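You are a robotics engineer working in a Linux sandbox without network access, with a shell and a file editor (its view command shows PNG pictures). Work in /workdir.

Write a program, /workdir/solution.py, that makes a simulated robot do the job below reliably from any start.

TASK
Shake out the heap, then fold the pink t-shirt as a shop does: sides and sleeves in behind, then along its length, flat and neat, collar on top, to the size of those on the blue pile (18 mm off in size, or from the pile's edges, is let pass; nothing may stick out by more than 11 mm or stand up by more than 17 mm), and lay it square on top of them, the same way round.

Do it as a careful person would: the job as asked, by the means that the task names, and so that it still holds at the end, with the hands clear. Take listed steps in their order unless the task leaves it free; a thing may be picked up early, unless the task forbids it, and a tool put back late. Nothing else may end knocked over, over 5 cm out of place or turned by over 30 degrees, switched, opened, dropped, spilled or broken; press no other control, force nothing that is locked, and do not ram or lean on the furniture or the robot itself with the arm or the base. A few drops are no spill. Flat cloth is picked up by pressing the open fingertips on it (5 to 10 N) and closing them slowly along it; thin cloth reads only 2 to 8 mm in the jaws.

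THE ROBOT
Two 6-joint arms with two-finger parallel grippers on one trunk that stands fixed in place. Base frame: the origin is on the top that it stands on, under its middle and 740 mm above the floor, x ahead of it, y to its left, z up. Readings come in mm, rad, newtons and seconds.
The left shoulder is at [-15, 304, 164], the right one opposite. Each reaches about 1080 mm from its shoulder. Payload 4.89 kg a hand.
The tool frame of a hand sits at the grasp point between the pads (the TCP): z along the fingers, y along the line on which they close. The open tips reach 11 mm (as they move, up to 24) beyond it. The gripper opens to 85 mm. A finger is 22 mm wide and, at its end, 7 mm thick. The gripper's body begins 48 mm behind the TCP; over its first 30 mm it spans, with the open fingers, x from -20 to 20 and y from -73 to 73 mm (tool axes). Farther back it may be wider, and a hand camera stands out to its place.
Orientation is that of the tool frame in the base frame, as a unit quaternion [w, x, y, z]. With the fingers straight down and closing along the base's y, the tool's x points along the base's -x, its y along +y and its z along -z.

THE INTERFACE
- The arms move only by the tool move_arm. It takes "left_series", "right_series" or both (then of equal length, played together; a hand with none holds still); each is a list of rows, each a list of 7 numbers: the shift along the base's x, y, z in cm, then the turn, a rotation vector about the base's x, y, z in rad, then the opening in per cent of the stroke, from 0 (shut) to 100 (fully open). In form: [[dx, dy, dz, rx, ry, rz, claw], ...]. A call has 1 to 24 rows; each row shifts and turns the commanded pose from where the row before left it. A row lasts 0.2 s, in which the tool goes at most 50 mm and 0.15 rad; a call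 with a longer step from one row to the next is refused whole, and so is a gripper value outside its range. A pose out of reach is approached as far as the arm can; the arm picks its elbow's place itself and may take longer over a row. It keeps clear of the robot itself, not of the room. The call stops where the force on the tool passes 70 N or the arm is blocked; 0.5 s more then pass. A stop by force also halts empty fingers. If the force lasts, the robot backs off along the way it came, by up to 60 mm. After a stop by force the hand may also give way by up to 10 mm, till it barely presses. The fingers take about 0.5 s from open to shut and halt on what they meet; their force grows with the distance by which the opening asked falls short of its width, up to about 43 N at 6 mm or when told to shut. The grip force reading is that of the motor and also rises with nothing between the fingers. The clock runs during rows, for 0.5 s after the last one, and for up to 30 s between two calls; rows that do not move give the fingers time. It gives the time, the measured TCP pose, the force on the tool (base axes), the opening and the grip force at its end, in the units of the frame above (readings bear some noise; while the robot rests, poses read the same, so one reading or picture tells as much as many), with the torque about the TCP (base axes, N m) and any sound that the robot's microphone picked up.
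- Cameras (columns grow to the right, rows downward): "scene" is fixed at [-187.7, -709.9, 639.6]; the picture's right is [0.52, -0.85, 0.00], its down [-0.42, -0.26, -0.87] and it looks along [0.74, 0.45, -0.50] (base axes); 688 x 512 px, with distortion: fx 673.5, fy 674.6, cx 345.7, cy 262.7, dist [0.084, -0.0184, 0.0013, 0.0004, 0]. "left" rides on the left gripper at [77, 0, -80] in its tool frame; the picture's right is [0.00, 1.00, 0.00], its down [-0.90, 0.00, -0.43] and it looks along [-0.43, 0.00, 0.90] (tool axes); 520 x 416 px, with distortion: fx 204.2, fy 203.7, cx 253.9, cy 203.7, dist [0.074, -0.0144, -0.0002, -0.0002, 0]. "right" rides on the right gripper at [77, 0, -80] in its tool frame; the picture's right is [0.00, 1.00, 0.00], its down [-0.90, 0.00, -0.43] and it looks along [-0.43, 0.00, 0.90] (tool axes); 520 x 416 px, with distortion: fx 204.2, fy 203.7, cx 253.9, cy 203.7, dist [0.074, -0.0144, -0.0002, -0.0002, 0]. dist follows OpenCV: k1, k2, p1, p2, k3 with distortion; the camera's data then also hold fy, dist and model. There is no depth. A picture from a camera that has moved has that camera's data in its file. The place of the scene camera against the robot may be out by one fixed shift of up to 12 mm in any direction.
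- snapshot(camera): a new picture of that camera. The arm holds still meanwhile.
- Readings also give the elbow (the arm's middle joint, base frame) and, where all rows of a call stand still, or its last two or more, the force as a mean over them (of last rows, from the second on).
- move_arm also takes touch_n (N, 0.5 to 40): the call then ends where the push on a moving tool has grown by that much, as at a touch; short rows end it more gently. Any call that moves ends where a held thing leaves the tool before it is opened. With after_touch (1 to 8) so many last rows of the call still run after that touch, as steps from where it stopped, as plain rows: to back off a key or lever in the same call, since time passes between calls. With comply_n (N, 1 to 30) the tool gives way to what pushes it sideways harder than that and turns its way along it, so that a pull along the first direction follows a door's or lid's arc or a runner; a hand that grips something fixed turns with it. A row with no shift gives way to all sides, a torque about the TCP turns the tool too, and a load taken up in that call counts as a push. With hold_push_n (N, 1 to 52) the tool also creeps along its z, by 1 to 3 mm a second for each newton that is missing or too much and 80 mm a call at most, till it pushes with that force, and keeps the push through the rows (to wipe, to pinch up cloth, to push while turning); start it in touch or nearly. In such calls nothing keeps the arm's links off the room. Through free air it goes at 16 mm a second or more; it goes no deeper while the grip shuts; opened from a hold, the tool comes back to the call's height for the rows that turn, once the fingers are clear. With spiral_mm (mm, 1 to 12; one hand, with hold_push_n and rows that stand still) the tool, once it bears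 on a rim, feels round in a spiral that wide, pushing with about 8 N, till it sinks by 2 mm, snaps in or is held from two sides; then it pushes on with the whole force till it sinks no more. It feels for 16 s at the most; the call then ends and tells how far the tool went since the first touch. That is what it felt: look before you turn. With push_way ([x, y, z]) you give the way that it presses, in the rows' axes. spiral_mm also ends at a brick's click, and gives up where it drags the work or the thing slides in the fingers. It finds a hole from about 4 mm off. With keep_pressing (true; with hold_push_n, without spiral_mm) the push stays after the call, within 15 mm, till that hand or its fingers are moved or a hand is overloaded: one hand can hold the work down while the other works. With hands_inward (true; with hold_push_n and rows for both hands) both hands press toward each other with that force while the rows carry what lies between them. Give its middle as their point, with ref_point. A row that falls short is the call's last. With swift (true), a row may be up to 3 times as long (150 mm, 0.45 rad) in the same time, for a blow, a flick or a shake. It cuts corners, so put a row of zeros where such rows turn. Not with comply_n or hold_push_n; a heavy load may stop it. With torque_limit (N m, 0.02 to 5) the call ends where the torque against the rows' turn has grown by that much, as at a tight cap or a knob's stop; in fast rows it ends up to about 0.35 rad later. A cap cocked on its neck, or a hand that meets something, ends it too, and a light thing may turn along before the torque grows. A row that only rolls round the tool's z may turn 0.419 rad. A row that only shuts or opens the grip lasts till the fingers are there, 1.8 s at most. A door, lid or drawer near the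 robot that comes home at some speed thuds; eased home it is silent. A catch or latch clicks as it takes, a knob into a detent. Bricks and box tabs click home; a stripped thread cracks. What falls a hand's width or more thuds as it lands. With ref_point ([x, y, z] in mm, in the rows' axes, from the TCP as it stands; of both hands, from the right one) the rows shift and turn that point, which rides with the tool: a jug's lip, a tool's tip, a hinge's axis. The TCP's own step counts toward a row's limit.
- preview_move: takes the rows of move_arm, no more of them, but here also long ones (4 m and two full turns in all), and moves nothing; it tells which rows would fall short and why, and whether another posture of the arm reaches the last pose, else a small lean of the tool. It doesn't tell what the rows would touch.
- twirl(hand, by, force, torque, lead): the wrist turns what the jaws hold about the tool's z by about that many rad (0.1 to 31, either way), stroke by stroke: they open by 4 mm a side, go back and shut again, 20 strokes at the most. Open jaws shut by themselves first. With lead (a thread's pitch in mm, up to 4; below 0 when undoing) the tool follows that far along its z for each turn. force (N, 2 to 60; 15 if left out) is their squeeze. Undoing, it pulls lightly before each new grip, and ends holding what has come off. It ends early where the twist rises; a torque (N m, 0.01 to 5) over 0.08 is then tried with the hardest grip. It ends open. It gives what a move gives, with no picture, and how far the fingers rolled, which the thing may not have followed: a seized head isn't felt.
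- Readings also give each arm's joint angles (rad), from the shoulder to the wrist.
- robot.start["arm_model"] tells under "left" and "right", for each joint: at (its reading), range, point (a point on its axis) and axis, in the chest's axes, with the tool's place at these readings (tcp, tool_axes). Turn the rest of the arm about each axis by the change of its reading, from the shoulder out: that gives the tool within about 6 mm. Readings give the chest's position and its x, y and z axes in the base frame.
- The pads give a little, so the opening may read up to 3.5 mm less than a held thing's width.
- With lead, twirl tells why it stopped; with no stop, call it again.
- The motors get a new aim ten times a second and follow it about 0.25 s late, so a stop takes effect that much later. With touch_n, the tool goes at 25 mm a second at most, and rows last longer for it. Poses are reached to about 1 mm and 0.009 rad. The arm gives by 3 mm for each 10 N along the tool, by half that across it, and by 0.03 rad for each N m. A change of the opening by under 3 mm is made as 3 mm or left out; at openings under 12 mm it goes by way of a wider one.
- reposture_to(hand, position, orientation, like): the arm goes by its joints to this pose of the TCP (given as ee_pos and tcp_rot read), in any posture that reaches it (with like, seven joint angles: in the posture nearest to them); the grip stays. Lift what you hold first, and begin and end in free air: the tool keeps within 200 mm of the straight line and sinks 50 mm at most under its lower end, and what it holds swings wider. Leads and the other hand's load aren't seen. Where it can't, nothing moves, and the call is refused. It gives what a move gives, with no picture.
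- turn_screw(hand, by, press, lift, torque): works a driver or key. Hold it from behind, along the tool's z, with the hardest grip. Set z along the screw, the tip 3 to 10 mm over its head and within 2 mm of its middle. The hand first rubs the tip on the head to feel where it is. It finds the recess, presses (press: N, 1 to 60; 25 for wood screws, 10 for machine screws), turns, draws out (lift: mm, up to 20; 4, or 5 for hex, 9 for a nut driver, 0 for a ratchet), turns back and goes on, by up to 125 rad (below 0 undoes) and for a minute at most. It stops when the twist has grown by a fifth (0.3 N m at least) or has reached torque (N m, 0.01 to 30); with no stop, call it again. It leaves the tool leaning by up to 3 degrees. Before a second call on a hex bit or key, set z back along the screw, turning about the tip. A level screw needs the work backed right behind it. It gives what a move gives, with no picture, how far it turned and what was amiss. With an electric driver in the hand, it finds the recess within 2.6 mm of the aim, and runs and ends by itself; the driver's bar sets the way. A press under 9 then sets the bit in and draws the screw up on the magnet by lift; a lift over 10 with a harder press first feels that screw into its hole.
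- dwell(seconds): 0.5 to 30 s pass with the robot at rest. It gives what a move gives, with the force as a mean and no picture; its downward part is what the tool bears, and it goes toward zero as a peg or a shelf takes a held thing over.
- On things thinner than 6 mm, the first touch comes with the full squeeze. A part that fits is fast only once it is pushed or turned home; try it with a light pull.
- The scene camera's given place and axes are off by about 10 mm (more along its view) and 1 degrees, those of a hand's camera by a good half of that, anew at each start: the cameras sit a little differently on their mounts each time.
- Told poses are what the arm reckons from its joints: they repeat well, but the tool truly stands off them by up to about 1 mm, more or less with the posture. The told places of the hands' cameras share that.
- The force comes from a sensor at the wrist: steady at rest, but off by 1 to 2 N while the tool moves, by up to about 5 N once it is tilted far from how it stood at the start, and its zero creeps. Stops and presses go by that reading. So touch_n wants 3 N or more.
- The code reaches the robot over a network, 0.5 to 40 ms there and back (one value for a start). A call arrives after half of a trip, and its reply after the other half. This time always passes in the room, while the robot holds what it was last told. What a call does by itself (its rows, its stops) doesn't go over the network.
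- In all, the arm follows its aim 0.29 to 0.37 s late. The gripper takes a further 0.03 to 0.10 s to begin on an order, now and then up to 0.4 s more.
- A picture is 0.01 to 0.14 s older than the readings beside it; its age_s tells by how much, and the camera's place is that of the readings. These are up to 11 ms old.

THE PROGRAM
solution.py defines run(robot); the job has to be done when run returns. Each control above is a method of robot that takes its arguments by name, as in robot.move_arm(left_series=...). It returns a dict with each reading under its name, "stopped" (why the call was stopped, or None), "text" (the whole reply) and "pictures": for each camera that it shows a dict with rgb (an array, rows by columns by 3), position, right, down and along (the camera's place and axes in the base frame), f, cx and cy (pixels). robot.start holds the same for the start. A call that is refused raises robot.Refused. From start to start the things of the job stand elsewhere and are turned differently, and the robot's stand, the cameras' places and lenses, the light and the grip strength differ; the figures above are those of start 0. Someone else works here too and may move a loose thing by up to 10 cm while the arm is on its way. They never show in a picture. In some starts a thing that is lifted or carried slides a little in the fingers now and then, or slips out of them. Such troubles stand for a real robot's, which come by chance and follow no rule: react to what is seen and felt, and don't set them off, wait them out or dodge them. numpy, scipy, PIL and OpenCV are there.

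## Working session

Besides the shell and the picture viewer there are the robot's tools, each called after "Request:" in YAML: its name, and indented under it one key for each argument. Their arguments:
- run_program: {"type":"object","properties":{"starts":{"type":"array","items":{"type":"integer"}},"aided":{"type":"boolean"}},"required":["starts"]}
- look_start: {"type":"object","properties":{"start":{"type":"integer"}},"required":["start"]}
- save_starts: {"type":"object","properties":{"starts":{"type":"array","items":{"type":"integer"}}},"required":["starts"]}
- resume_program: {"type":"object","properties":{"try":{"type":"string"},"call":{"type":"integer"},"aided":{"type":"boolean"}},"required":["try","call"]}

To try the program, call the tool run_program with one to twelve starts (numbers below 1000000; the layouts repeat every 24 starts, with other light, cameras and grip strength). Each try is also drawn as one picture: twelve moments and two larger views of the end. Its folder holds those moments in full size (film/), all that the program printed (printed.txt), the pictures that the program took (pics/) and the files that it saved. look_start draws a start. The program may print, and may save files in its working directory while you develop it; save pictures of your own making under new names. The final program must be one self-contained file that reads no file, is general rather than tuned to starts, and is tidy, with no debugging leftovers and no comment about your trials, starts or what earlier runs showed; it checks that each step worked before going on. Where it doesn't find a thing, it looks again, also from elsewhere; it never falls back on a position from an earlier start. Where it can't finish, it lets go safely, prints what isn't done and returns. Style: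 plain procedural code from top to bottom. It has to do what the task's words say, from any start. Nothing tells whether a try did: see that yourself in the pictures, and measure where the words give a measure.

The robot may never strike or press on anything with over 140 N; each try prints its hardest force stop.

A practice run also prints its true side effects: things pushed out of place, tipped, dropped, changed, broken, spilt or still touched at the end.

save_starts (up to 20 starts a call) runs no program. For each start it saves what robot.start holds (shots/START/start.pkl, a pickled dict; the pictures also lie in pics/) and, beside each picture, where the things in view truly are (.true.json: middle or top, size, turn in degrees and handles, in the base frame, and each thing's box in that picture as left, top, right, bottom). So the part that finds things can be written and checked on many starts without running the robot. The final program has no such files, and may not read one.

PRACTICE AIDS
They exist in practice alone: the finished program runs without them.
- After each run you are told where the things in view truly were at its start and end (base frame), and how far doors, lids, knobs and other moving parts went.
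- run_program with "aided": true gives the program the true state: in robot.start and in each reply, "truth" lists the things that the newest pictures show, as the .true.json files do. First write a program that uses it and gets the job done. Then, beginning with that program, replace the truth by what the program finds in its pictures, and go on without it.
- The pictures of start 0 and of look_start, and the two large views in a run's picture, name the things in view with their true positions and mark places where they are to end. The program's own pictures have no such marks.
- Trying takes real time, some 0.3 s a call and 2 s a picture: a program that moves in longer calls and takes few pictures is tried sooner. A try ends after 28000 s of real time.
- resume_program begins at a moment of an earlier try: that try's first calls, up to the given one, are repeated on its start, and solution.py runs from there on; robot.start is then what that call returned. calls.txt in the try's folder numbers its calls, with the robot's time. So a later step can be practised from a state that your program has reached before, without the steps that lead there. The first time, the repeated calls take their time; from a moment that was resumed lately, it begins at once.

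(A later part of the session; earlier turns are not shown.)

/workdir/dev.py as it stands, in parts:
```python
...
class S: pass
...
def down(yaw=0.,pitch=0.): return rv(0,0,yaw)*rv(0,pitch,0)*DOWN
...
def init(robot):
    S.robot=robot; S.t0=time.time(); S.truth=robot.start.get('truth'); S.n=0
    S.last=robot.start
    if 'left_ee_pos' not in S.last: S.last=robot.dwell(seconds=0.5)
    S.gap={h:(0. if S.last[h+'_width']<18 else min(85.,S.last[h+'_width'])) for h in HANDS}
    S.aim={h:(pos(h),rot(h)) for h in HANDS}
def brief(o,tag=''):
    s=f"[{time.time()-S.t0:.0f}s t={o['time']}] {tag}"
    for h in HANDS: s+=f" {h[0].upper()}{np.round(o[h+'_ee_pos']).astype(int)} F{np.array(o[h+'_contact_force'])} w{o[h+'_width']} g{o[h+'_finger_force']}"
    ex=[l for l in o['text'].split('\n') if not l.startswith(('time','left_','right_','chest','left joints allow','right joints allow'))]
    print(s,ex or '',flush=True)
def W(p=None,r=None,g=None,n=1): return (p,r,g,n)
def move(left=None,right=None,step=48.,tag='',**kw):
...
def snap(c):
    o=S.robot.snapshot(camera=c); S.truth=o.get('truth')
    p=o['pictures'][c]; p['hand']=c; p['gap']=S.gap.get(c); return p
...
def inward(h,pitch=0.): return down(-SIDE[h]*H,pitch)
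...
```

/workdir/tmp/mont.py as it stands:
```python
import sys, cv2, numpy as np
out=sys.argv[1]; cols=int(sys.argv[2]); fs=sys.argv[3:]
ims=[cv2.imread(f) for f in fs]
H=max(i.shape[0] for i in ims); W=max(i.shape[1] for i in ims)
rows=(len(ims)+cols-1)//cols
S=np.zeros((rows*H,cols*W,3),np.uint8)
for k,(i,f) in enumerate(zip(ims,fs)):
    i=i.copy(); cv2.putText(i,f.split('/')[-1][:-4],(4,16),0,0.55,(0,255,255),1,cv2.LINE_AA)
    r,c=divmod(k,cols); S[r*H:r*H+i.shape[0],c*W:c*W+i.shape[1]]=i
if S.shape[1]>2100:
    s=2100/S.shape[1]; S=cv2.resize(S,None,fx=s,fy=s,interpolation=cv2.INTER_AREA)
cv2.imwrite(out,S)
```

Request:
run_program:
  starts: [3,6,10,13]
  aided: true

```text
start 3: the program crashed; ended at 71 s after 27 calls; force stops 2, the hardest at 81 N; side effects: none; picture: runs/009_start3/film.png
truly, at the start (base frame, mm): pink t-shirt middle [364.0, -376.0, 35.0], its own corners (two of the hem, then the upper outer ends) [[287.0, -352.0, 2.0], [365.0, -353.0, 1.0], [355.0, -476.0, 1.0], [324.0, -290.0, 3.0]], the middle of its top edge [441.0, -450.0, 2.0], 17% lying open
truly, at the end (base frame, mm): pink t-shirt middle [462.0, -172.0, 7.0], its own corners (two of the hem, then the upper outer ends) [[333.0, -223.0, 18.0], [545.0, -462.0, 11.0], [302.0, -284.0, 1.0], [537.0, 101.0, 6.0]], the middle of its top edge [357.0, -26.0, 2.0], 56% lying open; folded blue t-shirt middle [122.0, 183.0, 31.0], turned -92.0 degrees; folded blue t-shirt middle [131.0, 185.0, 10.0], turned -94.0 degrees
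over L[490  22  41] F[ 0.   0.5 -0.1] w55.1 g0.1 R[ 481 -520   50] F[ 0.3  0.7 -0.5] w3.2 g30.9 
[537s t=54.7] press L[490  20  21] F[-0.7  0.5  3.6] w55.6 g0.1 R[ 481 -520   50] F[ 0.3  0.7 -0.8] w3.2 g31.1 
[578s t=58.8] close L[491  21  25] F[-0.5 -0.2  6.8] w4.1 g30.4 R[ 481 -520   50] F[ 0.5  0.6 -0.3] w3.2 g30.5 
span 540.6249993715497
[618s t=62.4] up L[300 100 439] F[-0.1 -0.4 -1. ] w4.1 g31.0 R[ 300 -441  440] F[ 0.5  0.1 -0.9] w3.2 g30.7 
TRUTH {'centre': [304.0, -171.0, 298.0], 'top_z': 444.0, 'own_corners': [[288.0, -221.0, 177.0], [299.0, -450.0, 444.0], [315.0, -285.0, 87.0], [299.0, 101.0, 423.0]], 'lies_open': 0.16, 'neck': [310.0, -26.0, 194.0]}
[646s t=65.0] lay L[537  99  82] F[-0.3  0.  -0.3] w4.1 g30.9 R[ 538 -441   83] F[ 0.1  0.  -0.2] w3.2 g30.6 ['stops so far: 1, the hardest at 70 N', 'stopped in row 10 (left hand): the force on the tool passed its limit at 70 N (the readings are from after the stop); the commanded pose is now the measured one']
[658s t=66.4]  L[532 100  77] F[-13.9  -0.2  -8.4] w49.1 g0.1 R[ 533 -441   78] F[-15.8  -1.   -9. ] w49.1 g0.1 ['stops so far: 1, the hardest at 70 N']
[661s t=68.3] survey L[430 331 350] F[ 0.4 -0.2  0.1] w85.3 g0.1 R[ 400 -180  560] F[-0.2 -0.1  0.2] w85.3 g0.0 ['stops so far: 1, the hardest at 70 N']
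TRUTH {'centre': [462.0, -172.0, 7.0], 'top_z': 31.0, 'own_corners': [[333.0, -223.0, 18.0], [545.0, -462.0, 11.0], [302.0, -284.0, 1.0], [537.0, 101.0, 6.0]], 'lies_open': 0.56, 'neck': [357.0, -26.0, 2.0]}
TRUTH {'centre': [462.0, -172.0, 7.0], 'top_z': 31.0, 'own_corners': [[333.0, -223.0, 18.0], [545.0, -462.0, 11.0], [302.0, -284.0, 1.0], [537.0, 101.0, 6.0]], 'lies_open': 0.56, 'neck': [357.0, -26.0, 2.0]}
[665s t=70.5] hover L[531 106 136] F[-2.4  0.  -0.1] w45.1 g0.0 R[ 322 -271  151] F[ 0.5  0.1 -0.5] w45.1 g0.0 ['stops so far: 2, the hardest at 81 N', 'stopped in row 8 (left hand): the force on the tool passed its limit at 81 N (the readings are from after the stop); the commanded pose is now the measured one']
Traceback (most recent call last):
  File "solution.py", line 29, in run
    move(**w,tag='close')
    ~~~~^^^^^^^^^^^^^^^^^
  File "/workdir/dev.py", line 36, in move
    p,r,g,m=w[min(k,len(w)-1)]
    ^^^^^^^
TypeError: cannot unpack non-iterable bool object

start 6: the program crashed; ended at 70 s after 27 calls; force stops 1, the hardest at 70 N; side effects: shirt is still touched; picture: runs/009_start6/film.png
truly, at the start (base frame, mm): pink t-shirt middle [405.0, -296.0, 35.0], its own corners (two of the hem, then the upper outer ends) [[330.0, -324.0, 2.0], [392.0, -277.0, 1.0], [460.0, -380.0, 1.0], [320.0, -254.0, 3.0]], the middle of its top edge [511.0, -307.0, 2.0], 17% lying open
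truly, at the end (base frame, mm): pink t-shirt middle [471.0, -179.0, 7.0], its own corners (two of the hem, then the upper outer ends) [[367.0, -240.0, 14.0], [587.0, -436.0, 17.0], [299.0, -294.0, 1.0], [589.0, 97.0, 18.0]], the middle of its top edge [351.0, -28.0, 2.0], 62% lying open; folded blue t-shirt middle [219.0, 204.0, 31.0], turned -61.0 degrees; folded blue t-shirt middle [225.0, 212.0, 10.0], turned -63.0 degrees
   50] F[0.4 0.6 0.8] w4.3 g20.6 
TRUTH {'centre': [493.0, -239.0, 12.0], 'top_z': 47.0, 'own_corners': [[469.0, -355.0, 2.0], [481.0, -524.0, 32.0], [481.0, -262.0, 1.0], [449.0, 12.0, 8.0]], 'lies_open': 0.44, 'neck': [494.0, -62.0, 2.0]}
end [442.7   6.6] [-0.5  0.8] len 527.9021824730937
[444s t=48.1] hover L[442   6  40] F[0.2 0.1 0.4] w55.4 g0.1 R[ 480 -520   50] F[-0.1  0.3  0.7] w4.3 g21.0 
[456s t=49.2] press L[443   6  21] F[-0.7  0.5  4.7] w55.8 g0.0 R[ 480 -520   50] F[0.3 0.4 0.9] w4.3 g20.9 
[529s t=57.0] close L[444   5  26] F[1.  0.6 6.9] w3.9 g6.4 R[ 480 -520   50] F[0.2 0.2 0.7] w4.3 g21.2 
span 527.9021824730937
[563s t=60.8] up L[299  93 439] F[ 0.3 -0.1 -0.5] w3.5 g6.6 R[ 299 -434  439] F[0.5 0.2 0.5] w4.3 g21.0 
TRUTH {'centre': [303.0, -176.0, 293.0], 'top_z': 437.0, 'own_corners': [[290.0, -241.0, 198.0], [299.0, -439.0, 422.0], [312.0, -292.0, 79.0], [299.0, 104.0, 428.0]], 'lies_open': 0.16, 'neck': [300.0, -25.0, 174.0]}
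[593s t=63.5] lay L[579  94  40] F[-0.3 -0.2  0.4] w3.5 g6.6 R[ 578 -434   40] F[-0.4  1.   0.6] w4.3 g20.4 
[608s t=65.0]  L[580  93  39] F[-0.4  0.   0.2] w50.3 g0.1 R[ 578 -434   39] F[-0.3  0.7  0.5] w49.9 g0.1 
[616s t=67.2] survey L[430 329 349] F[ 0.1 -0.1  0.1] w85.0 g0.0 R[ 398 -180  560] F[ 0.2 -0.4 -0.3] w85.0 g0.1 
TRUTH {'centre': [471.0, -179.0, 8.0], 'top_z': 32.0, 'own_corners': [[367.0, -240.0, 14.0], [587.0, -436.0, 17.0], [299.0, -294.0, 1.0], [589.0, 97.0, 18.0]], 'lies_open': 0.62, 'neck': [351.0, -28.0, 2.0]}
TRUTH {'centre': [471.0, -179.0, 8.0], 'top_z': 32.0, 'own_corners': [[367.0, -240.0, 14.0], [587.0, -436.0, 17.0], [299.0, -294.0, 1.0], [589.0, 97.0, 18.0]], 'lies_open': 0.62, 'neck': [351.0, -28.0, 2.0]}
[624s t=69.9] hover L[582  82  46] F[-2.2  1.3  1.1] w45.2 g0.1 R[ 310 -286   49] F[ 0.3 -0.6  0.7] w45.2 g0.0 ['stops so far: 1, the hardest at 70 N', 'stopped in row 8 (left hand): the force on the tool passed its limit at 70 N (the readings are from after the stop); the commanded pose is now the measured one']
Traceback (most recent call last):
  File "solution.py", line 29, in run
    move(**w,tag='close')
    ~~~~^^^^^^^^^^^^^^^^^
  File "/workdir/dev.py", line 36, in move
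    p,r,g,m=w[min(k,len(w)-1)]
    ^^^^^^^
TypeError: cannot unpack non-iterable bool object

start 10: the program ran to its end; ended at 92 s after 37 calls; force stops 1, the hardest at 70 N; side effects: none; picture: runs/009_start10/film.png
truly, at the start (base frame, mm): pink t-shirt middle [402.0, -379.0, 35.0], its own corners (two of the hem, then the upper outer ends) [[322.0, -371.0, 2.0], [399.0, -356.0, 1.0], [414.0, -478.0, 1.0], [345.0, -303.0, 3.0]], the middle of its top edge [492.0, -435.0, 2.0], 17% lying open; folded blue t-shirt middle [167.0, 199.0, 31.0], turned -79.0 degrees
truly, at the end (base frame, mm): pink t-shirt middle [453.0, -148.0, 6.0], its own corners (two of the hem, then the upper outer ends) [[226.0, 15.0, 2.0], [233.0, -333.0, 9.0], [518.0, -396.0, 3.0], [572.0, 118.0, 10.0]], the middle of its top edge [453.0, -130.0, 6.0], 71% lying open; folded blue t-shirt middle [167.0, 199.0, 31.0], turned -79.0 degrees; folded blue t-shirt middle [178.0, 211.0, 10.0], turned -82.0 degrees
62.0] lay L[580 105  39] F[-0.6 -0.9 -0.5] w4.8 g7.3 R[ 580 -446   40] F[-0.2  0.3 -0.7] w3.2 g31.1 
[630s t=63.4]  L[580 105  39] F[-0.5 -0.1 -0.4] w50.0 g0.0 R[ 581 -446   40] F[ 0.3  0.2 -0.9] w50.0 g0.1 
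[632s t=65.2] survey L[430 330 349] F[-0.5  0.4 -0.3] w85.3 g0.1 R[ 400 -181  560] F[-0.3  0.4 -0.7] w85.3 g0.0 
TRUTH {'centre': [474.0, -165.0, 7.0], 'top_z': 32.0, 'own_corners': [[349.0, -211.0, 23.0], [578.0, -449.0, 24.0], [309.0, -279.0, 1.0], [591.0, 110.0, 23.0]], 'lies_open': 0.58, 'neck': [363.0, -23.0, 2.0]}
TRUTH {'centre': [474.0, -165.0, 7.0], 'top_z': 32.0, 'own_corners': [[349.0, -211.0, 23.0], [578.0, -449.0, 24.0], [309.0, -279.0, 1.0], [591.0, 110.0, 23.0]], 'lies_open': 0.58, 'neck': [363.0, -23.0, 2.0]}
[637s t=67.5] hover L[584  97  42] F[-5.8 -1.3  0.5] w44.8 g0.0 R[ 320 -271   42] F[-0.1  0.4 -0.7] w45.2 g0.1 
[645s t=68.5] press L[584  97  35] F[0.3 0.  0.1] w45.2 g0.1 R[ 321 -271   34] F[-0.7 -0.3 -1.1] w45.2 g0.0 ['stops so far: 1, the hardest at 70 N', 'stopped in row 2 (left hand): the force on the tool passed its limit at 70 N (the readings are from after the stop); the commanded pose is now the measured one']
[783s t=80.7] close L[585  97  35] F[ 0.  -0.2  0.2] w4.1 g11.6 R[ 319 -271   34] F[0.3 0.  0. ] w3.2 g19.6 ['stops so far: 1, the hardest at 70 N']
[817s t=83.1] up L[329  70 480] F[-0.1 -0.2 -1.2] w4.1 g10.9 R[ 330 -330  479] F[ 0.1  0.2 -1. ] w3.2 g18.7 ['stops so far: 1, the hardest at 70 N']
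[840s t=85.5] stretch L[330 114 480] F[-0.6 -1.1 -0.6] w4.1 g11.0 R[ 329 -375  480] F[ 0.2  1.4 -0.2] w3.2 g18.9 ['stops so far: 1, the hardest at 70 N']
span 489.0
TRUTH {'centre': [334.0, -148.0, 336.0], 'top_z': 476.0, 'own_corners': [[347.0, 13.0, 107.0], [321.0, -332.0, 115.0], [333.0, -398.0, 426.0], [331.0, 125.0, 467.0]], 'lies_open': 0.13, 'neck': [316.0, -130.0, 343.0]}
[879s t=89.1] lay L[559 114  40] F[-0.8 -0.8 -0.6] w4.1 g11.5 R[ 559 -375   39] F[-0.2  0.2 -0.5] w3.2 g19.5 ['stops so far: 1, the hardest at 70 N']
[887s t=90.5]  L[560 115  40] F[-0.5  0.  -0.5] w49.6 g0.0 R[ 559 -375   39] F[ 0.7  0.3 -0.1] w49.6 g0.0 ['stops so far: 1, the hardest at 70 N']
[892s t=92.3] survey L[429 329 350] F[-0.4 -0.2 -0.5] w85.3 g0.0 R[ 399 -180  561] F[ 0.   0.3 -0.8] w85.3 g0.1 ['stops so far: 1, the hardest at 70 N']
TRUTH {'centre': [453.0, -148.0, 6.0], 'top_z': 25.0, 'own_corners': [[226.0, 15.0, 2.0], [233.0, -333.0, 9.0], [518.0, -396.0, 3.0], [572.0, 118.0, 10.0]], 'lies_open': 0.71, 'neck': [453.0, -130.0, 6.0]}

start 13: the program ran to its end; ended at 91 s after 37 calls; force stops 0; side effects: none; picture: runs/009_start13/film.png
truly, at the start (base frame, mm): pink t-shirt middle [349.0, -315.0, 35.0], its own corners (two of the hem, then the upper outer ends) [[278.0, -278.0, 2.0], [355.0, -293.0, 1.0], [323.0, -412.0, 1.0], [325.0, -224.0, 3.0]], the middle of its top edge [411.0, -401.0, 2.0], 17% lying open
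truly, at the end (base frame, mm): pink t-shirt middle [509.0, -199.0, 8.0], its own corners (two of the hem, then the upper outer ends) [[288.0, -41.0, 2.0], [332.0, -389.0, 9.0], [504.0, -383.0, 8.0], [609.0, 55.0, 5.0]], the middle of its top edge [521.0, -184.0, 6.0], 63% lying open; folded blue t-shirt middle [178.0, 196.0, 31.0], turned -77.0 degrees; folded blue t-shirt middle [188.0, 209.0, 10.0], turned -79.0 degrees
.6] w4.4 g7.0 R[ 300 -438  439] F[ 0.5  1.  -0.8] w4.4 g6.4 
TRUTH {'centre': [298.0, -170.0, 300.0], 'top_z': 438.0, 'own_corners': [[277.0, -220.0, 186.0], [299.0, -450.0, 422.0], [282.0, -293.0, 86.0], [300.0, 99.0, 430.0]], 'lies_open': 0.16, 'neck': [297.0, -27.0, 184.0]}
[656s t=68.4] lay L[580  98  39] F[-0.2  0.   0.4] w4.4 g6.7 R[ 580 -438   39] F[-0.1  0.7  0.1] w4.4 g7.1 
[669s t=69.9]  L[580  98  39] F[-0.1  0.1  0.6] w49.6 g0.1 R[ 580 -438   39] F[0.  0.5 0.1] w50.0 g0.1 
[671s t=71.7] survey L[430 329 349] F[ 0.1 -0.2 -0.1] w85.2 g0.0 R[ 399 -180  559] F[ 0.1  0.5 -0.5] w84.8 g0.1 
TRUTH {'centre': [475.0, -170.0, 8.0], 'top_z': 33.0, 'own_corners': [[345.0, -213.0, 15.0], [582.0, -450.0, 11.0], [310.0, -292.0, 1.0], [580.0, 98.0, 23.0]], 'lies_open': 0.58, 'neck': [359.0, -26.0, 6.0]}
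TRUTH {'centre': [475.0, -170.0, 8.0], 'top_z': 33.0, 'own_corners': [[345.0, -213.0, 15.0], [582.0, -450.0, 11.0], [310.0, -292.0, 1.0], [580.0, 98.0, 23.0]], 'lies_open': 0.58, 'neck': [359.0, -26.0, 6.0]}
[674s t=74.0] hover L[576  83  41] F[ 0.3 -0.2 -0.1] w45.2 g0.0 R[ 321 -283   42] F[0.4 0.  0.6] w44.8 g0.0 
[681s t=75.0] press L[577  83  24] F[-1.3  0.6  8. ] w45.6 g2.0 R[ 322 -284   24] F[-1.   0.2  8.3] w45.6 g1.0 
[721s t=78.9] close L[577  83  27] F[-1.  -0.7  8.4] w4.8 g25.5 R[ 322 -284   27] F[ 1.  -0.1  2.8] w4.8 g35.7 
[743s t=81.1] up L[329  69 478] F[-0.1  0.  -0.5] w4.8 g24.7 R[ 330 -330  478] F[ 0.4  0.1 -0.8] w4.8 g35.8 
[761s t=83.7] stretch L[330 109 478] F[-0.1 -2.2 -0.6] w4.8 g24.9 R[ 330 -370  478] F[-0.5  2.  -0.1] w4.8 g35.9 ["stopped in row 1 (left hand): the force on the tool changed by as much as was asked; the commanded pose now lies on the row's line, as far along as the tool got"]
span 478.9
TRUTH {'centre': [334.0, -140.0, 358.0], 'top_z': 485.0, 'own_corners': [[340.0, 23.0, 134.0], [326.0, -320.0, 130.0], [329.0, -379.0, 459.0], [331.0, 122.0, 482.0]], 'lies_open': 0.13, 'neck': [316.0, -115.0, 381.0]}
[802s t=87.4] lay L[560 109  41] F[-0.7 -1.8  0. ] w4.8 g24.6 R[ 560 -369   40] F[-0.4  2.1 -0.3] w4.8 g35.4 
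[814s t=88.8]  L[560 110  40] F[-0.2 -0.1  0.3] w50.4 g0.0 R[ 560 -370   40] F[-0.9  0.4 -0.6] w50.0 g0.1 
[833s t=90.6] survey L[429 331 351] F[-0.3 -0.3 -0.2] w85.2 g0.1 R[ 399 -181  561] F[0.2 0.  0.4] w84.8 g0.0 
TRUTH {'centre': [509.0, -199.0, 8.0], 'top_z': 40.0, 'own_corners': [[288.0, -41.0, 2.0], [332.0, -389.0, 9.0], [504.0, -383.0, 8.0], [609.0, 55.0, 5.0]], 'lies_open': 0.63, 'neck': [521.0, -184.0, 6.0]}
```

```bash
cd /workdir; for s in 3 6 10 13; do grep -E "TRUTH|^end|close|lift" runs/009_start$s/printed.txt | cut -c1-230 | head -14 | sed "s/'own_corners'//; s/'centre'//" | grep -E "TRUTH|^end" | sed -n 2,7p; done; python3 tmp/mont.py tmp/m.png 3 runs/009_start{3,6}/o0[1-3]*.png runs/009_start{10,13}/o0[1-3]*.png;  python3 tmp/mont.py tmp/m2.png 3 runs/009_start{3,6,10,13}/o0[4-5]*.png
```

```text
TRUTH {: [476.0, -267.0, 22.0], 'top_z': 81.0, : [[418.0, -171.0, 5.0], [494.0, -247.0, 1.0], [491.0, -328.0, 1.0], [452.0, -69.0, 5.0]], 'lies_open': 0.24, 'neck': [556.0, -289.0, 2.0]}
end [445.5 -73.6] [-0.2  1. ] len 219.11796709779875
TRUTH {: [478.0, 215.0, 13.0], 'top_z': 45.0, : [[498.0, 235.0, 2.0], [450.0, -56.0, 11.0], [512.0, 31.0, 6.0], [480.0, 520.0, 41.0]], 'lies_open': 0.41, 'neck': [559.0, 298.0, 2.0]}
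end [454.8 -30.7] [-0.3 -1. ] len 551.3102554080907
TRUTH {: [493.0, -230.0, 16.0], 'top_z': 54.0, : [[485.0, -213.0, 27.0], [480.0, -530.0, 54.0], [452.0, -229.0, 1.0], [481.0, 27.0, 11.0]], 'lies_open': 0.36, 'neck': [489.0, -79.0, 2.0]}
end [490.1  20.5] [-0.3  1. ] len 540.6249993715497
TRUTH {: [470.0, -260.0, 24.0], 'top_z': 93.0, : [[449.0, -228.0, 3.0], [442.0, -247.0, 24.0], [505.0, -243.0, 1.0], [361.0, -165.0, 1.0]], 'lies_open': 0.21, 'neck': [560.0, -194.0, 9.0]}
end [444.3 -95.8] [-0.1  1. ] len 197.42117023135157
TRUTH {: [483.0, 263.0, 18.0], 'top_z': 50.0, : [[441.0, 172.0, 1.0], [538.0, 0.0, 2.0], [533.0, 164.0, 1.0], [447.0, 452.0, 1.0]], 'lies_open': 0.36, 'neck': [490.0, 418.0, 2.0]}
end [548.8   4.3] [ 0.4 -0.9] len 520.2796605583294
TRUTH {: [493.0, -239.0, 12.0], 'top_z': 47.0, : [[469.0, -355.0, 2.0], [481.0, -524.0, 32.0], [481.0, -262.0, 1.0], [449.0, 12.0, 8.0]], 'lies_open': 0.44, 'neck': [494.0, -62.0, 2.0]}
end [442.7   6.6] [-0.5  0.8] len 527.9021824730937
TRUTH {: [476.0, -267.0, 23.0], 'top_z': 84.0, : [[417.0, -207.0, 21.0], [493.0, -263.0, 2.0], [503.0, -316.0, 1.0], [398.0, -91.0, 4.0]], 'lies_open': 0.25, 'neck': [579.0, -254.0, 3.0]}
end [413.5 -98.1] [-0.5  0.9] len 203.06464552907906
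TRUTH {: [478.0, 237.0, 15.0], 'top_z': 48.0, : [[441.0, 230.0, 1.0], [459.0, -36.0, 4.0], [505.0, 60.0, 12.0], [480.0, 520.0, 36.0]], 'lies_open': 0.39, 'neck': [549.0, 318.0, 2.0]}
end [460.8 -20.2] [-0.2 -1. ] len 540.5820588425659
TRUTH {: [493.0, -217.0, 13.0], 'top_z': 44.0, : [[474.0, -289.0, 2.0], [480.0, -529.0, 38.0], [435.0, -155.0, 7.0], [472.0, 41.0, 10.0]], 'lies_open': 0.47, 'neck': [505.0, -73.0, 2.0]}
end [477.6  29.9] [-0.5  0.9] len 549.9345818478214
TRUTH {: [476.0, -269.0, 24.0], 'top_z': 99.0, : [[437.0, -162.0, 13.0], [491.0, -242.0, 6.0], [452.0, -364.0, 1.0], [503.0, -76.0, 3.0]], 'lies_open': 0.24, 'neck': [556.0, -336.0, 5.0]}
end [494.2 -81.5] [0.2 1. ] len 208.93868796646026
TRUTH {: [485.0, 230.0, 15.0], 'top_z': 48.0, : [[500.0, 256.0, 1.0], [431.0, -31.0, 2.0], [535.0, 40.0, 11.0], [481.0, 516.0, 37.0]], 'lies_open': 0.4, 'neck': [504.0, 277.0, 2.0]}
end [442.3 -11.3] [-0.4 -0.9] len 532.633030340071
TRUTH {: [486.0, -228.0, 12.0], 'top_z': 48.0, : [[493.0, -276.0, 1.0], [479.0, -532.0, 31.0], [414.0, -230.0, 1.0], [427.0, 19.0, 7.0]], 'lies_open': 0.49, 'neck': [557.0, -71.0, 4.0]}
end [429.6  13.2] [-0.6  0.8] len 535.5927772477822
```

View /workdir/tmp/m.png

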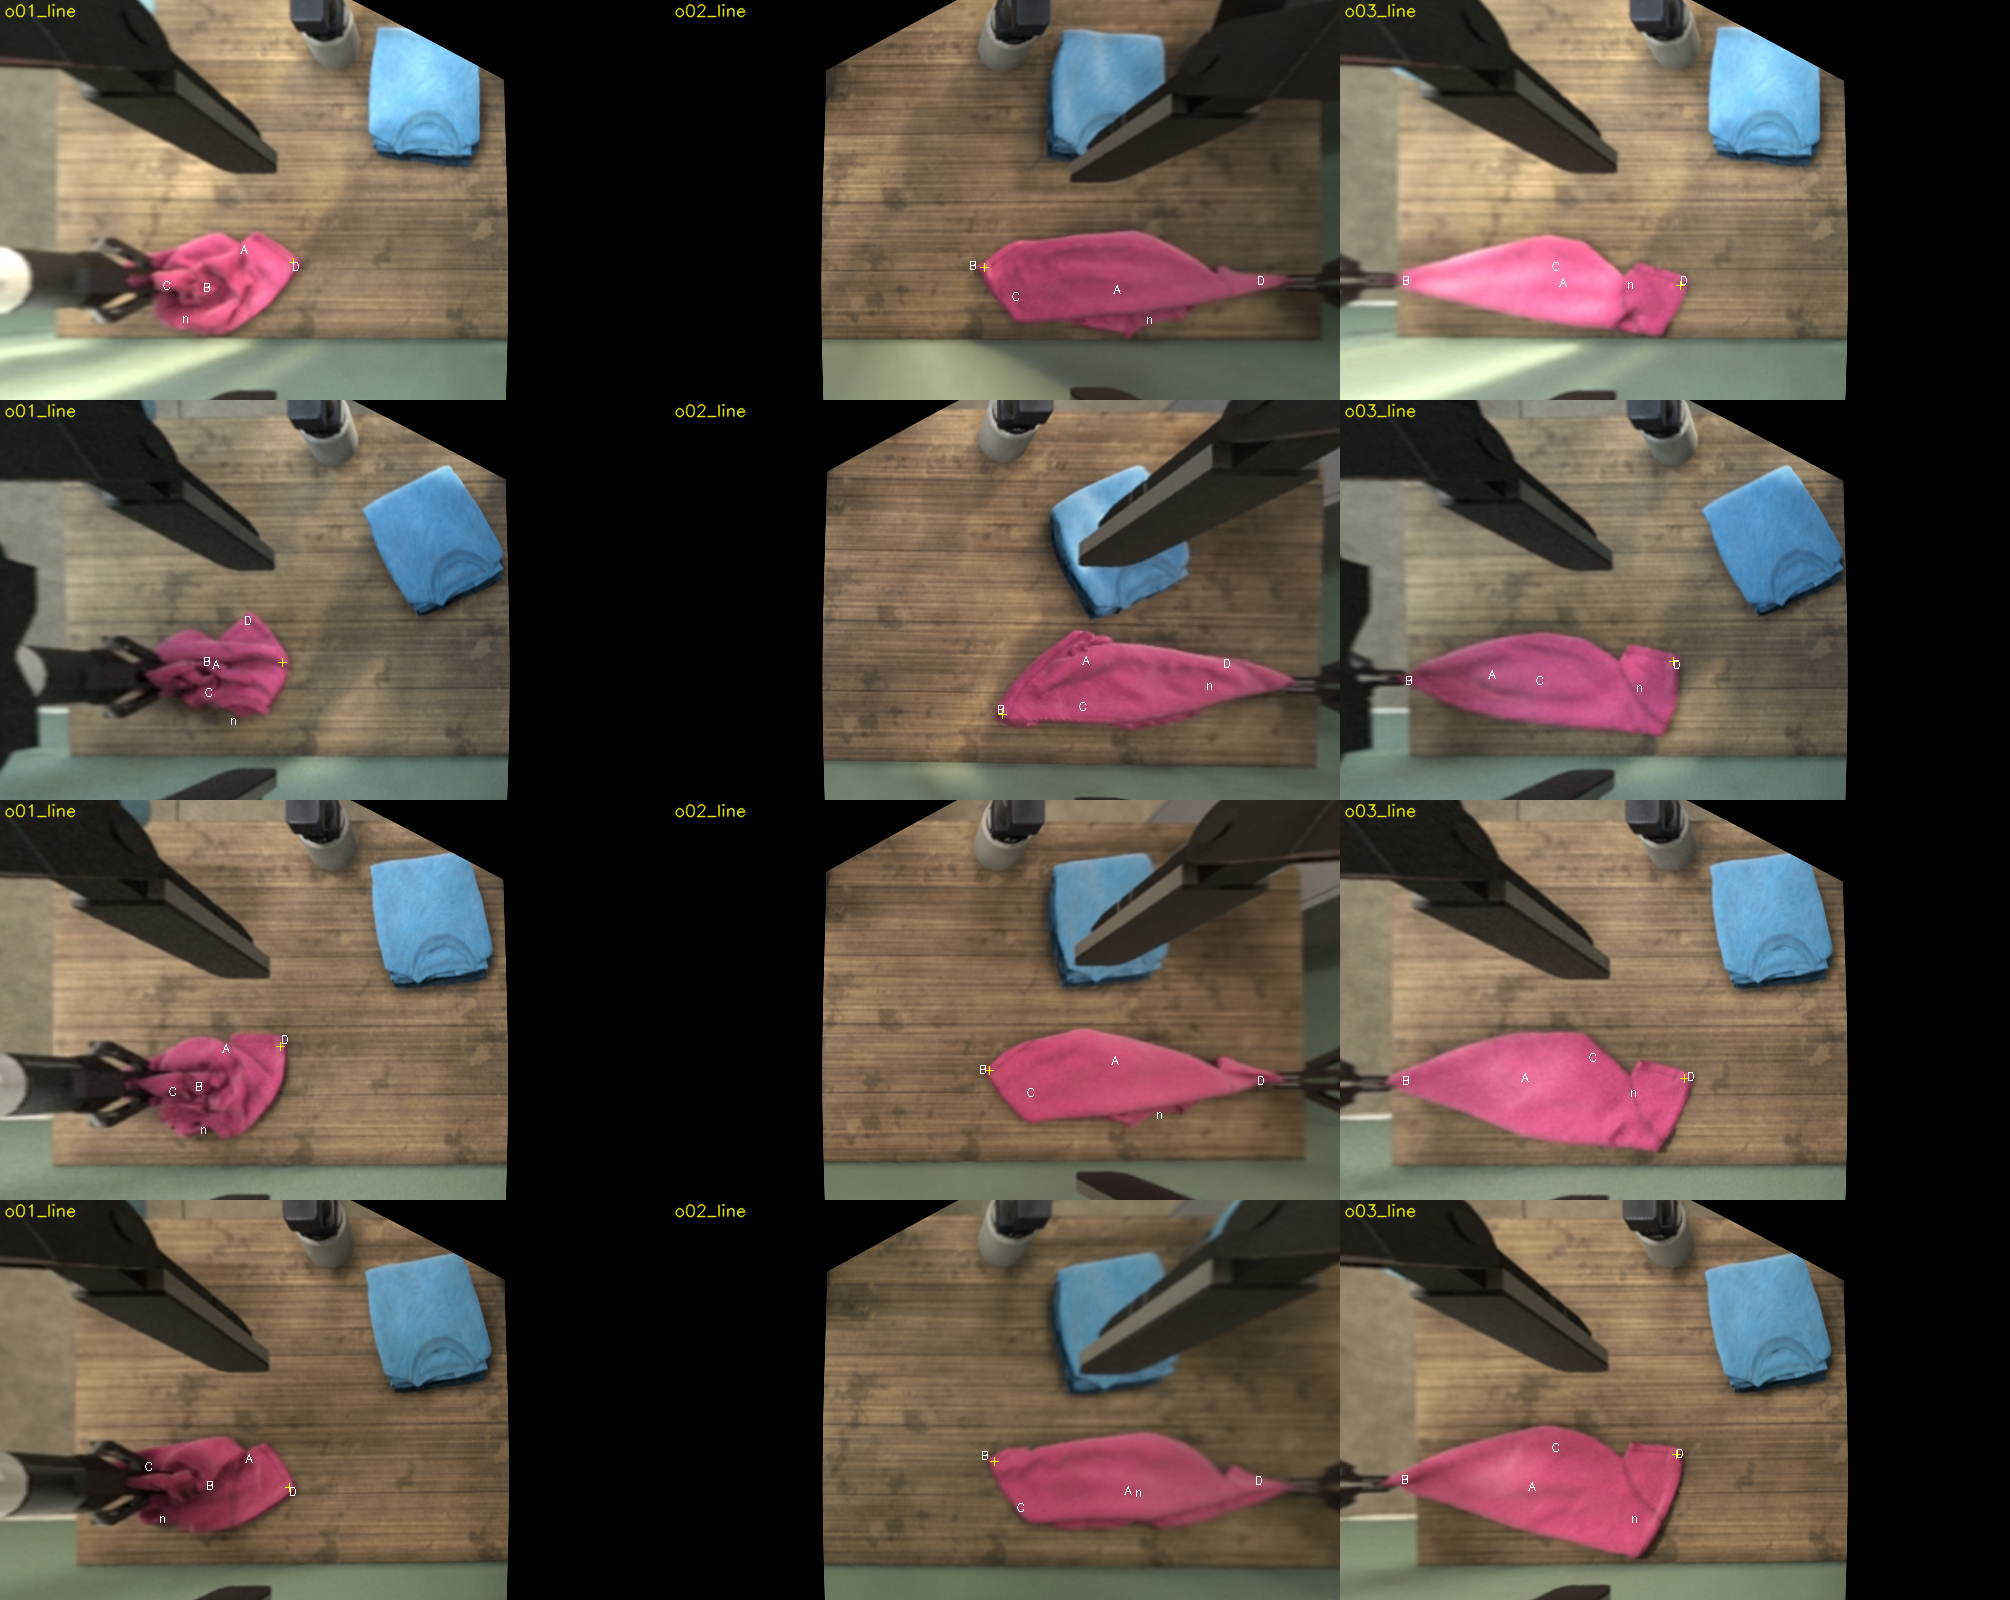

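View /workdir/tmp/m2.png

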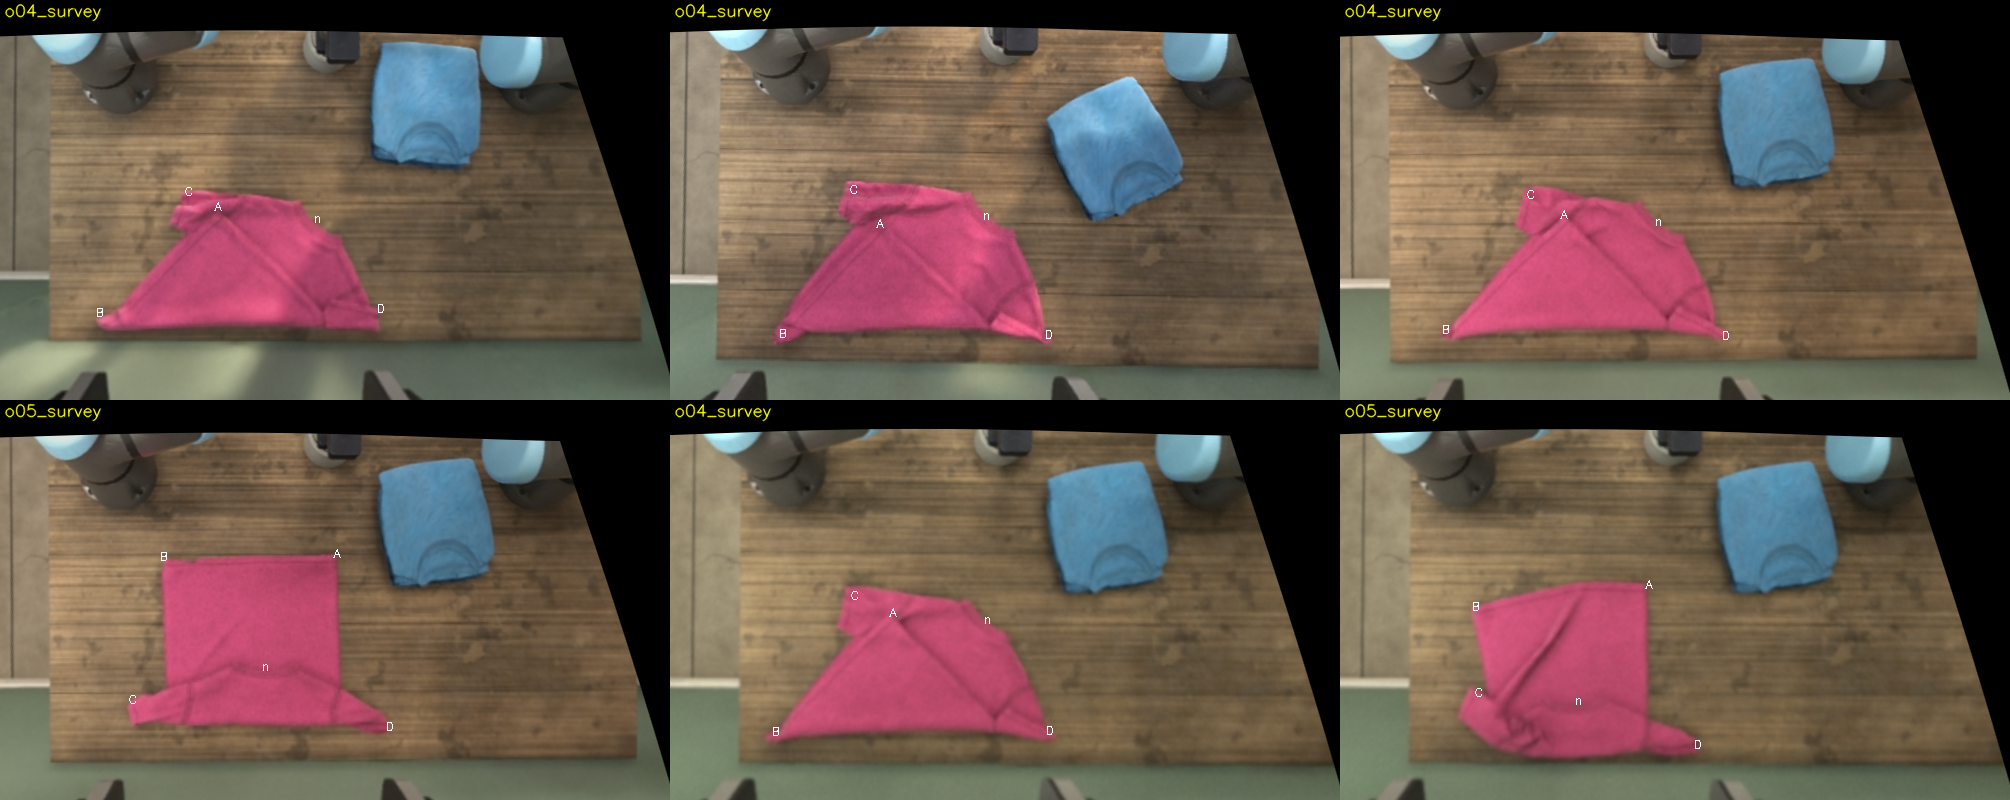

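```bash
cd /workdir; cat > solution.py <<'E'
import sys, os
sys.path.insert(0,'/workdir')
from dev import *
def run(robot):
    init(robot); P=[]; T=[]
    def shot(h):
        P.append(snap(h)); T.append(S.truth)
    L0,R0=S.aim['left'][0],S.aim['right'][0]
    move(left=W([430,330,420],inward('left',0.2),85),right=W([400,-180,540],down(0,0.25),85),step=120); shot('right'); shot('left')
    move(left=W([400,180,540],down(0,0.25)),right=W([430,-330,420],inward('right',0.2)),step=120); shot('right'); shot('left')
    move(left=W([290,170,260],down(0,0.4)),right=W([450,-220,240],down(-0.6,0.1)),step=120); shot('right'); shot('left')
    move(left=W([450,150,240],down(0.6,0.1)),right=W([380,-330,330],down(0,0.44)),step=120); shot('right'); shot('left')
    pickle.dump((P,T),open('survey.pkl','wb'))
E
sed -i "s/    print(s,ex or '',flush=True)/    if ex or not os.environ.get('Q'): print(s,ex or '',flush=True)/" dev.py; sed -i "s/^def run(robot):/os.environ['Q']='1'\ndef run(robot):/" solution.py
```

```text
(no output)
```

Request:
run_program:
  starts: [0,1,2,3,4,5,6,7,8,9,10,11]
  aided: true

```text
start 0: the program ran to its end; ended at 7 s after 12 calls; force stops 0; side effects: none; picture: runs/010_start0/film.png
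truly, at the start (base frame, mm): pink t-shirt middle [429.0, -371.0, 35.0], its own corners (two of the hem, then the upper outer ends) [[349.0, -359.0, 2.0], [426.0, -348.0, 1.0], [435.0, -471.0, 1.0], [376.0, -292.0, 3.0]], the middle of its top edge [516.0, -432.0, 2.0], 17% lying open
truly, at the end (base frame, mm): pink t-shirt middle [429.0, -371.0, 35.0], its own corners (two of the hem, then the upper outer ends) [[349.0, -359.0, 2.0], [426.0, -348.0, 1.0], [435.0, -471.0, 1.0], [376.0, -292.0, 3.0]], the middle of its top edge [516.0, -432.0, 2.0], 17% lying open; folded blue t-shirt middle [201.0, 184.0, 31.0], turned -77.0 degrees; folded blue t-shirt middle [211.0, 197.0, 10.0], turned -80.0 degrees

start 1: the program ran to its end; ended at 7 s after 12 calls; force stops 0; side effects: none; picture: runs/010_start1/film.png
truly, at the start (base frame, mm): pink t-shirt middle [393.0, -245.0, 35.0], its own corners (two of the hem, then the upper outer ends) [[313.0, -244.0, 2.0], [388.0, -223.0, 1.0], [414.0, -343.0, 1.0], [330.0, -175.0, 3.0]], the middle of its top edge [488.0, -294.0, 2.0], 17% lying open
truly, at the end (base frame, mm): pink t-shirt middle [393.0, -245.0, 35.0], its own corners (two of the hem, then the upper outer ends) [[313.0, -244.0, 2.0], [388.0, -223.0, 1.0], [414.0, -343.0, 1.0], [330.0, -175.0, 3.0]], the middle of its top edge [488.0, -294.0, 2.0], 17% lying open; folded blue t-shirt middle [205.0, 218.0, 31.0], turned -105.0 degrees; folded blue t-shirt middle [215.0, 218.0, 10.0], turned -108.0 degrees

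start 2: the program ran to its end; ended at 7 s after 12 calls; force stops 0; side effects: none; picture: runs/010_start2/film.png
truly, at the start (base frame, mm): pink t-shirt middle [400.0, -235.0, 35.0], its own corners (two of the hem, then the upper outer ends) [[319.0, -240.0, 2.0], [392.0, -213.0, 1.0], [428.0, -331.0, 1.0], [331.0, -170.0, 3.0]], the middle of its top edge [498.0, -275.0, 2.0], 17% lying open; folded blue t-shirt middle [196.0, 188.0, 31.0], turned -110.0 degrees; folded blue t-shirt middle [206.0, 190.0, 10.0], turned -112.0 degrees
truly, at the end (base frame, mm): pink t-shirt middle [400.0, -235.0, 35.0], its own corners (two of the hem, then the upper outer ends) [[319.0, -240.0, 2.0], [392.0, -213.0, 1.0], [428.0, -331.0, 1.0], [331.0, -170.0, 3.0]], the middle of its top edge [498.0, -275.0, 2.0], 17% lying open; folded blue t-shirt middle [196.0, 188.0, 31.0], turned -110.0 degrees; folded blue t-shirt middle [206.0, 190.0, 10.0], turned -112.0 degrees

start 3: the program ran to its end; ended at 8 s after 12 calls; force stops 0; side effects: none; picture: runs/010_start3/film.png
truly, at the start (base frame, mm): pink t-shirt middle [364.0, -376.0, 35.0], its own corners (two of the hem, then the upper outer ends) [[287.0, -352.0, 2.0], [365.0, -353.0, 1.0], [355.0, -476.0, 1.0], [324.0, -290.0, 3.0]], the middle of its top edge [441.0, -450.0, 2.0], 17% lying open
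truly, at the end (base frame, mm): pink t-shirt middle [364.0, -376.0, 35.0], its own corners (two of the hem, then the upper outer ends) [[287.0, -352.0, 2.0], [365.0, -353.0, 1.0], [355.0, -476.0, 1.0], [324.0, -290.0, 3.0]], the middle of its top edge [441.0, -450.0, 2.0], 17% lying open; folded blue t-shirt middle [122.0, 183.0, 31.0], turned -92.0 degrees; folded blue t-shirt middle [131.0, 185.0, 10.0], turned -94.0 degrees

start 4: the program ran to its end; ended at 9 s after 12 calls; force stops 0; side effects: none; picture: runs/010_start4/film.png
truly, at the start (base frame, mm): pink t-shirt middle [390.0, -349.0, 35.0], its own corners (two of the hem, then the upper outer ends) [[309.0, -352.0, 2.0], [383.0, -327.0, 1.0], [416.0, -445.0, 1.0], [323.0, -282.0, 3.0]], the middle of its top edge [487.0, -392.0, 2.0], 17% lying open; folded blue t-shirt middle [213.0, 202.0, 31.0], turned -77.0 degrees; folded blue t-shirt middle [224.0, 214.0, 10.0], turned -79.0 degrees
truly, at the end (base frame, mm): pink t-shirt middle [390.0, -349.0, 35.0], its own corners (two of the hem, then the upper outer ends) [[309.0, -352.0, 2.0], [383.0, -327.0, 1.0], [416.0, -445.0, 1.0], [323.0, -282.0, 3.0]], the middle of its top edge [487.0, -392.0, 2.0], 17% lying open; folded blue t-shirt middle [213.0, 202.0, 31.0], turned -77.0 degrees; folded blue t-shirt middle [224.0, 214.0, 10.0], turned -79.0 degrees

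start 5: the program ran to its end; ended at 7 s after 12 calls; force stops 0; side effects: none; picture: runs/010_start5/film.png
truly, at the start (base frame, mm): pink t-shirt middle [312.0, -327.0, 35.0], its own corners (two of the hem, then the upper outer ends) [[233.0, -312.0, 2.0], [311.0, -304.0, 1.0], [315.0, -427.0, 1.0], [262.0, -246.0, 3.0]], the middle of its top edge [397.0, -391.0, 2.0], 17% lying open
truly, at the end (base frame, mm): pink t-shirt middle [312.0, -327.0, 35.0], its own corners (two of the hem, then the upper outer ends) [[233.0, -312.0, 2.0], [311.0, -304.0, 1.0], [315.0, -427.0, 1.0], [262.0, -246.0, 3.0]], the middle of its top edge [397.0, -391.0, 2.0], 17% lying open; folded blue t-shirt middle [150.0, 204.0, 31.0], turned -87.0 degrees; folded blue t-shirt middle [160.0, 210.0, 10.0], turned -89.0 degrees

start 6: the program ran to its end; ended at 10 s after 12 calls; force stops 0; side effects: none; picture: runs/010_start6/film.png
truly, at the start (base frame, mm): pink t-shirt middle [405.0, -296.0, 35.0], its own corners (two of the hem, then the upper outer ends) [[330.0, -324.0, 2.0], [392.0, -277.0, 1.0], [460.0, -380.0, 1.0], [320.0, -254.0, 3.0]], the middle of its top edge [511.0, -307.0, 2.0], 17% lying open
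truly, at the end (base frame, mm): pink t-shirt middle [405.0, -296.0, 35.0], its own corners (two of the hem, then the upper outer ends) [[330.0, -324.0, 2.0], [392.0, -277.0, 1.0], [460.0, -380.0, 1.0], [320.0, -254.0, 3.0]], the middle of its top edge [511.0, -307.0, 2.0], 17% lying open; folded blue t-shirt middle [219.0, 204.0, 31.0], turned -61.0 degrees; folded blue t-shirt middle [225.0, 212.0, 10.0], turned -63.0 degrees

start 7: the program ran to its end; ended at 8 s after 12 calls; force stops 0; side effects: none; picture: runs/010_start7/film.png
truly, at the start (base frame, mm): pink t-shirt middle [367.0, -318.0, 35.0], its own corners (two of the hem, then the upper outer ends) [[286.0, -323.0, 2.0], [360.0, -296.0, 1.0], [394.0, -414.0, 1.0], [298.0, -252.0, 3.0]], the middle of its top edge [465.0, -359.0, 2.0], 17% lying open; folded blue t-shirt middle [201.0, 205.0, 31.0], turned -101.0 degrees
truly, at the end (base frame, mm): pink t-shirt middle [367.0, -318.0, 35.0], its own corners (two of the hem, then the upper outer ends) [[286.0, -323.0, 2.0], [360.0, -296.0, 1.0], [394.0, -414.0, 1.0], [298.0, -252.0, 3.0]], the middle of its top edge [465.0, -359.0, 2.0], 17% lying open; folded blue t-shirt middle [201.0, 205.0, 31.0], turned -101.0 degrees; folded blue t-shirt middle [211.0, 201.0, 10.0], turned -104.0 degrees

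start 8: the program ran to its end; ended at 7 s after 12 calls; force stops 0; side effects: none; picture: runs/010_start8/film.png
truly, at the start (base frame, mm): pink t-shirt middle [400.0, -286.0, 35.0], its own corners (two of the hem, then the upper outer ends) [[320.0, -298.0, 2.0], [391.0, -265.0, 1.0], [436.0, -380.0, 1.0], [326.0, -227.0, 3.0]], the middle of its top edge [501.0, -319.0, 2.0], 17% lying open; folded blue t-shirt middle [166.0, 174.0, 31.0], turned -90.0 degrees; folded blue t-shirt middle [175.0, 177.0, 10.0], turned -93.0 degrees
truly, at the end (base frame, mm): pink t-shirt middle [400.0, -286.0, 35.0], its own corners (two of the hem, then the upper outer ends) [[320.0, -298.0, 2.0], [391.0, -265.0, 1.0], [436.0, -380.0, 1.0], [326.0, -227.0, 3.0]], the middle of its top edge [501.0, -319.0, 2.0], 17% lying open; folded blue t-shirt middle [166.0, 174.0, 31.0], turned -90.0 degrees; folded blue t-shirt middle [175.0, 177.0, 10.0], turned -93.0 degrees

start 9: the program ran to its end; ended at 9 s after 12 calls; force stops 0; side effects: none; picture: runs/010_start9/film.png
truly, at the start (base frame, mm): pink t-shirt middle [299.0, -353.0, 35.0], its own corners (two of the hem, then the upper outer ends) [[220.0, -335.0, 2.0], [298.0, -330.0, 1.0], [297.0, -453.0, 1.0], [252.0, -271.0, 3.0]], the middle of its top edge [380.0, -421.0, 2.0], 18% lying open
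truly, at the end (base frame, mm): pink t-shirt middle [299.0, -353.0, 35.0], its own corners (two of the hem, then the upper outer ends) [[220.0, -335.0, 2.0], [298.0, -330.0, 1.0], [297.0, -453.0, 1.0], [252.0, -271.0, 3.0]], the middle of its top edge [380.0, -421.0, 2.0], 18% lying open; folded blue t-shirt middle [98.0, 199.0, 31.0], turned -77.0 degrees; folded blue t-shirt middle [108.0, 211.0, 10.0], turned -80.0 degrees

start 10: the program ran to its end; ended at 7 s after 12 calls; force stops 0; side effects: none; picture: runs/010_start10/film.png
truly, at the start (base frame, mm): pink t-shirt middle [402.0, -379.0, 35.0], its own corners (two of the hem, then the upper outer ends) [[322.0, -371.0, 2.0], [399.0, -356.0, 1.0], [414.0, -478.0, 1.0], [345.0, -303.0, 3.0]], the middle of its top edge [492.0, -435.0, 2.0], 17% lying open; folded blue t-shirt middle [167.0, 199.0, 31.0], turned -79.0 degrees
truly, at the end (base frame, mm): pink t-shirt middle [402.0, -379.0, 35.0], its own corners (two of the hem, then the upper outer ends) [[322.0, -371.0, 2.0], [399.0, -356.0, 1.0], [414.0, -478.0, 1.0], [345.0, -303.0, 3.0]], the middle of its top edge [492.0, -435.0, 2.0], 17% lying open; folded blue t-shirt middle [167.0, 199.0, 31.0], turned -79.0 degrees; folded blue t-shirt middle [178.0, 211.0, 10.0], turned -82.0 degrees

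start 11: the program ran to its end; ended at 7 s after 12 calls; force stops 0; side effects: none; picture: runs/010_start11/film.png
truly, at the start (base frame, mm): pink t-shirt middle [415.0, -355.0, 35.0], its own corners (two of the hem, then the upper outer ends) [[340.0, -383.0, 2.0], [402.0, -336.0, 1.0], [470.0, -439.0, 1.0], [330.0, -312.0, 3.0]], the middle of its top edge [521.0, -366.0, 2.0], 18% lying open
truly, at the end (base frame, mm): pink t-shirt middle [415.0, -355.0, 35.0], its own corners (two of the hem, then the upper outer ends) [[340.0, -383.0, 2.0], [402.0, -336.0, 1.0], [470.0, -439.0, 1.0], [330.0, -312.0, 3.0]], the middle of its top edge [521.0, -366.0, 2.0], 18% lying open; folded blue t-shirt middle [185.0, 197.0, 31.0], turned -110.0 degrees; folded blue t-shirt middle [195.0, 199.0, 10.0], turned -113.0 degrees
```

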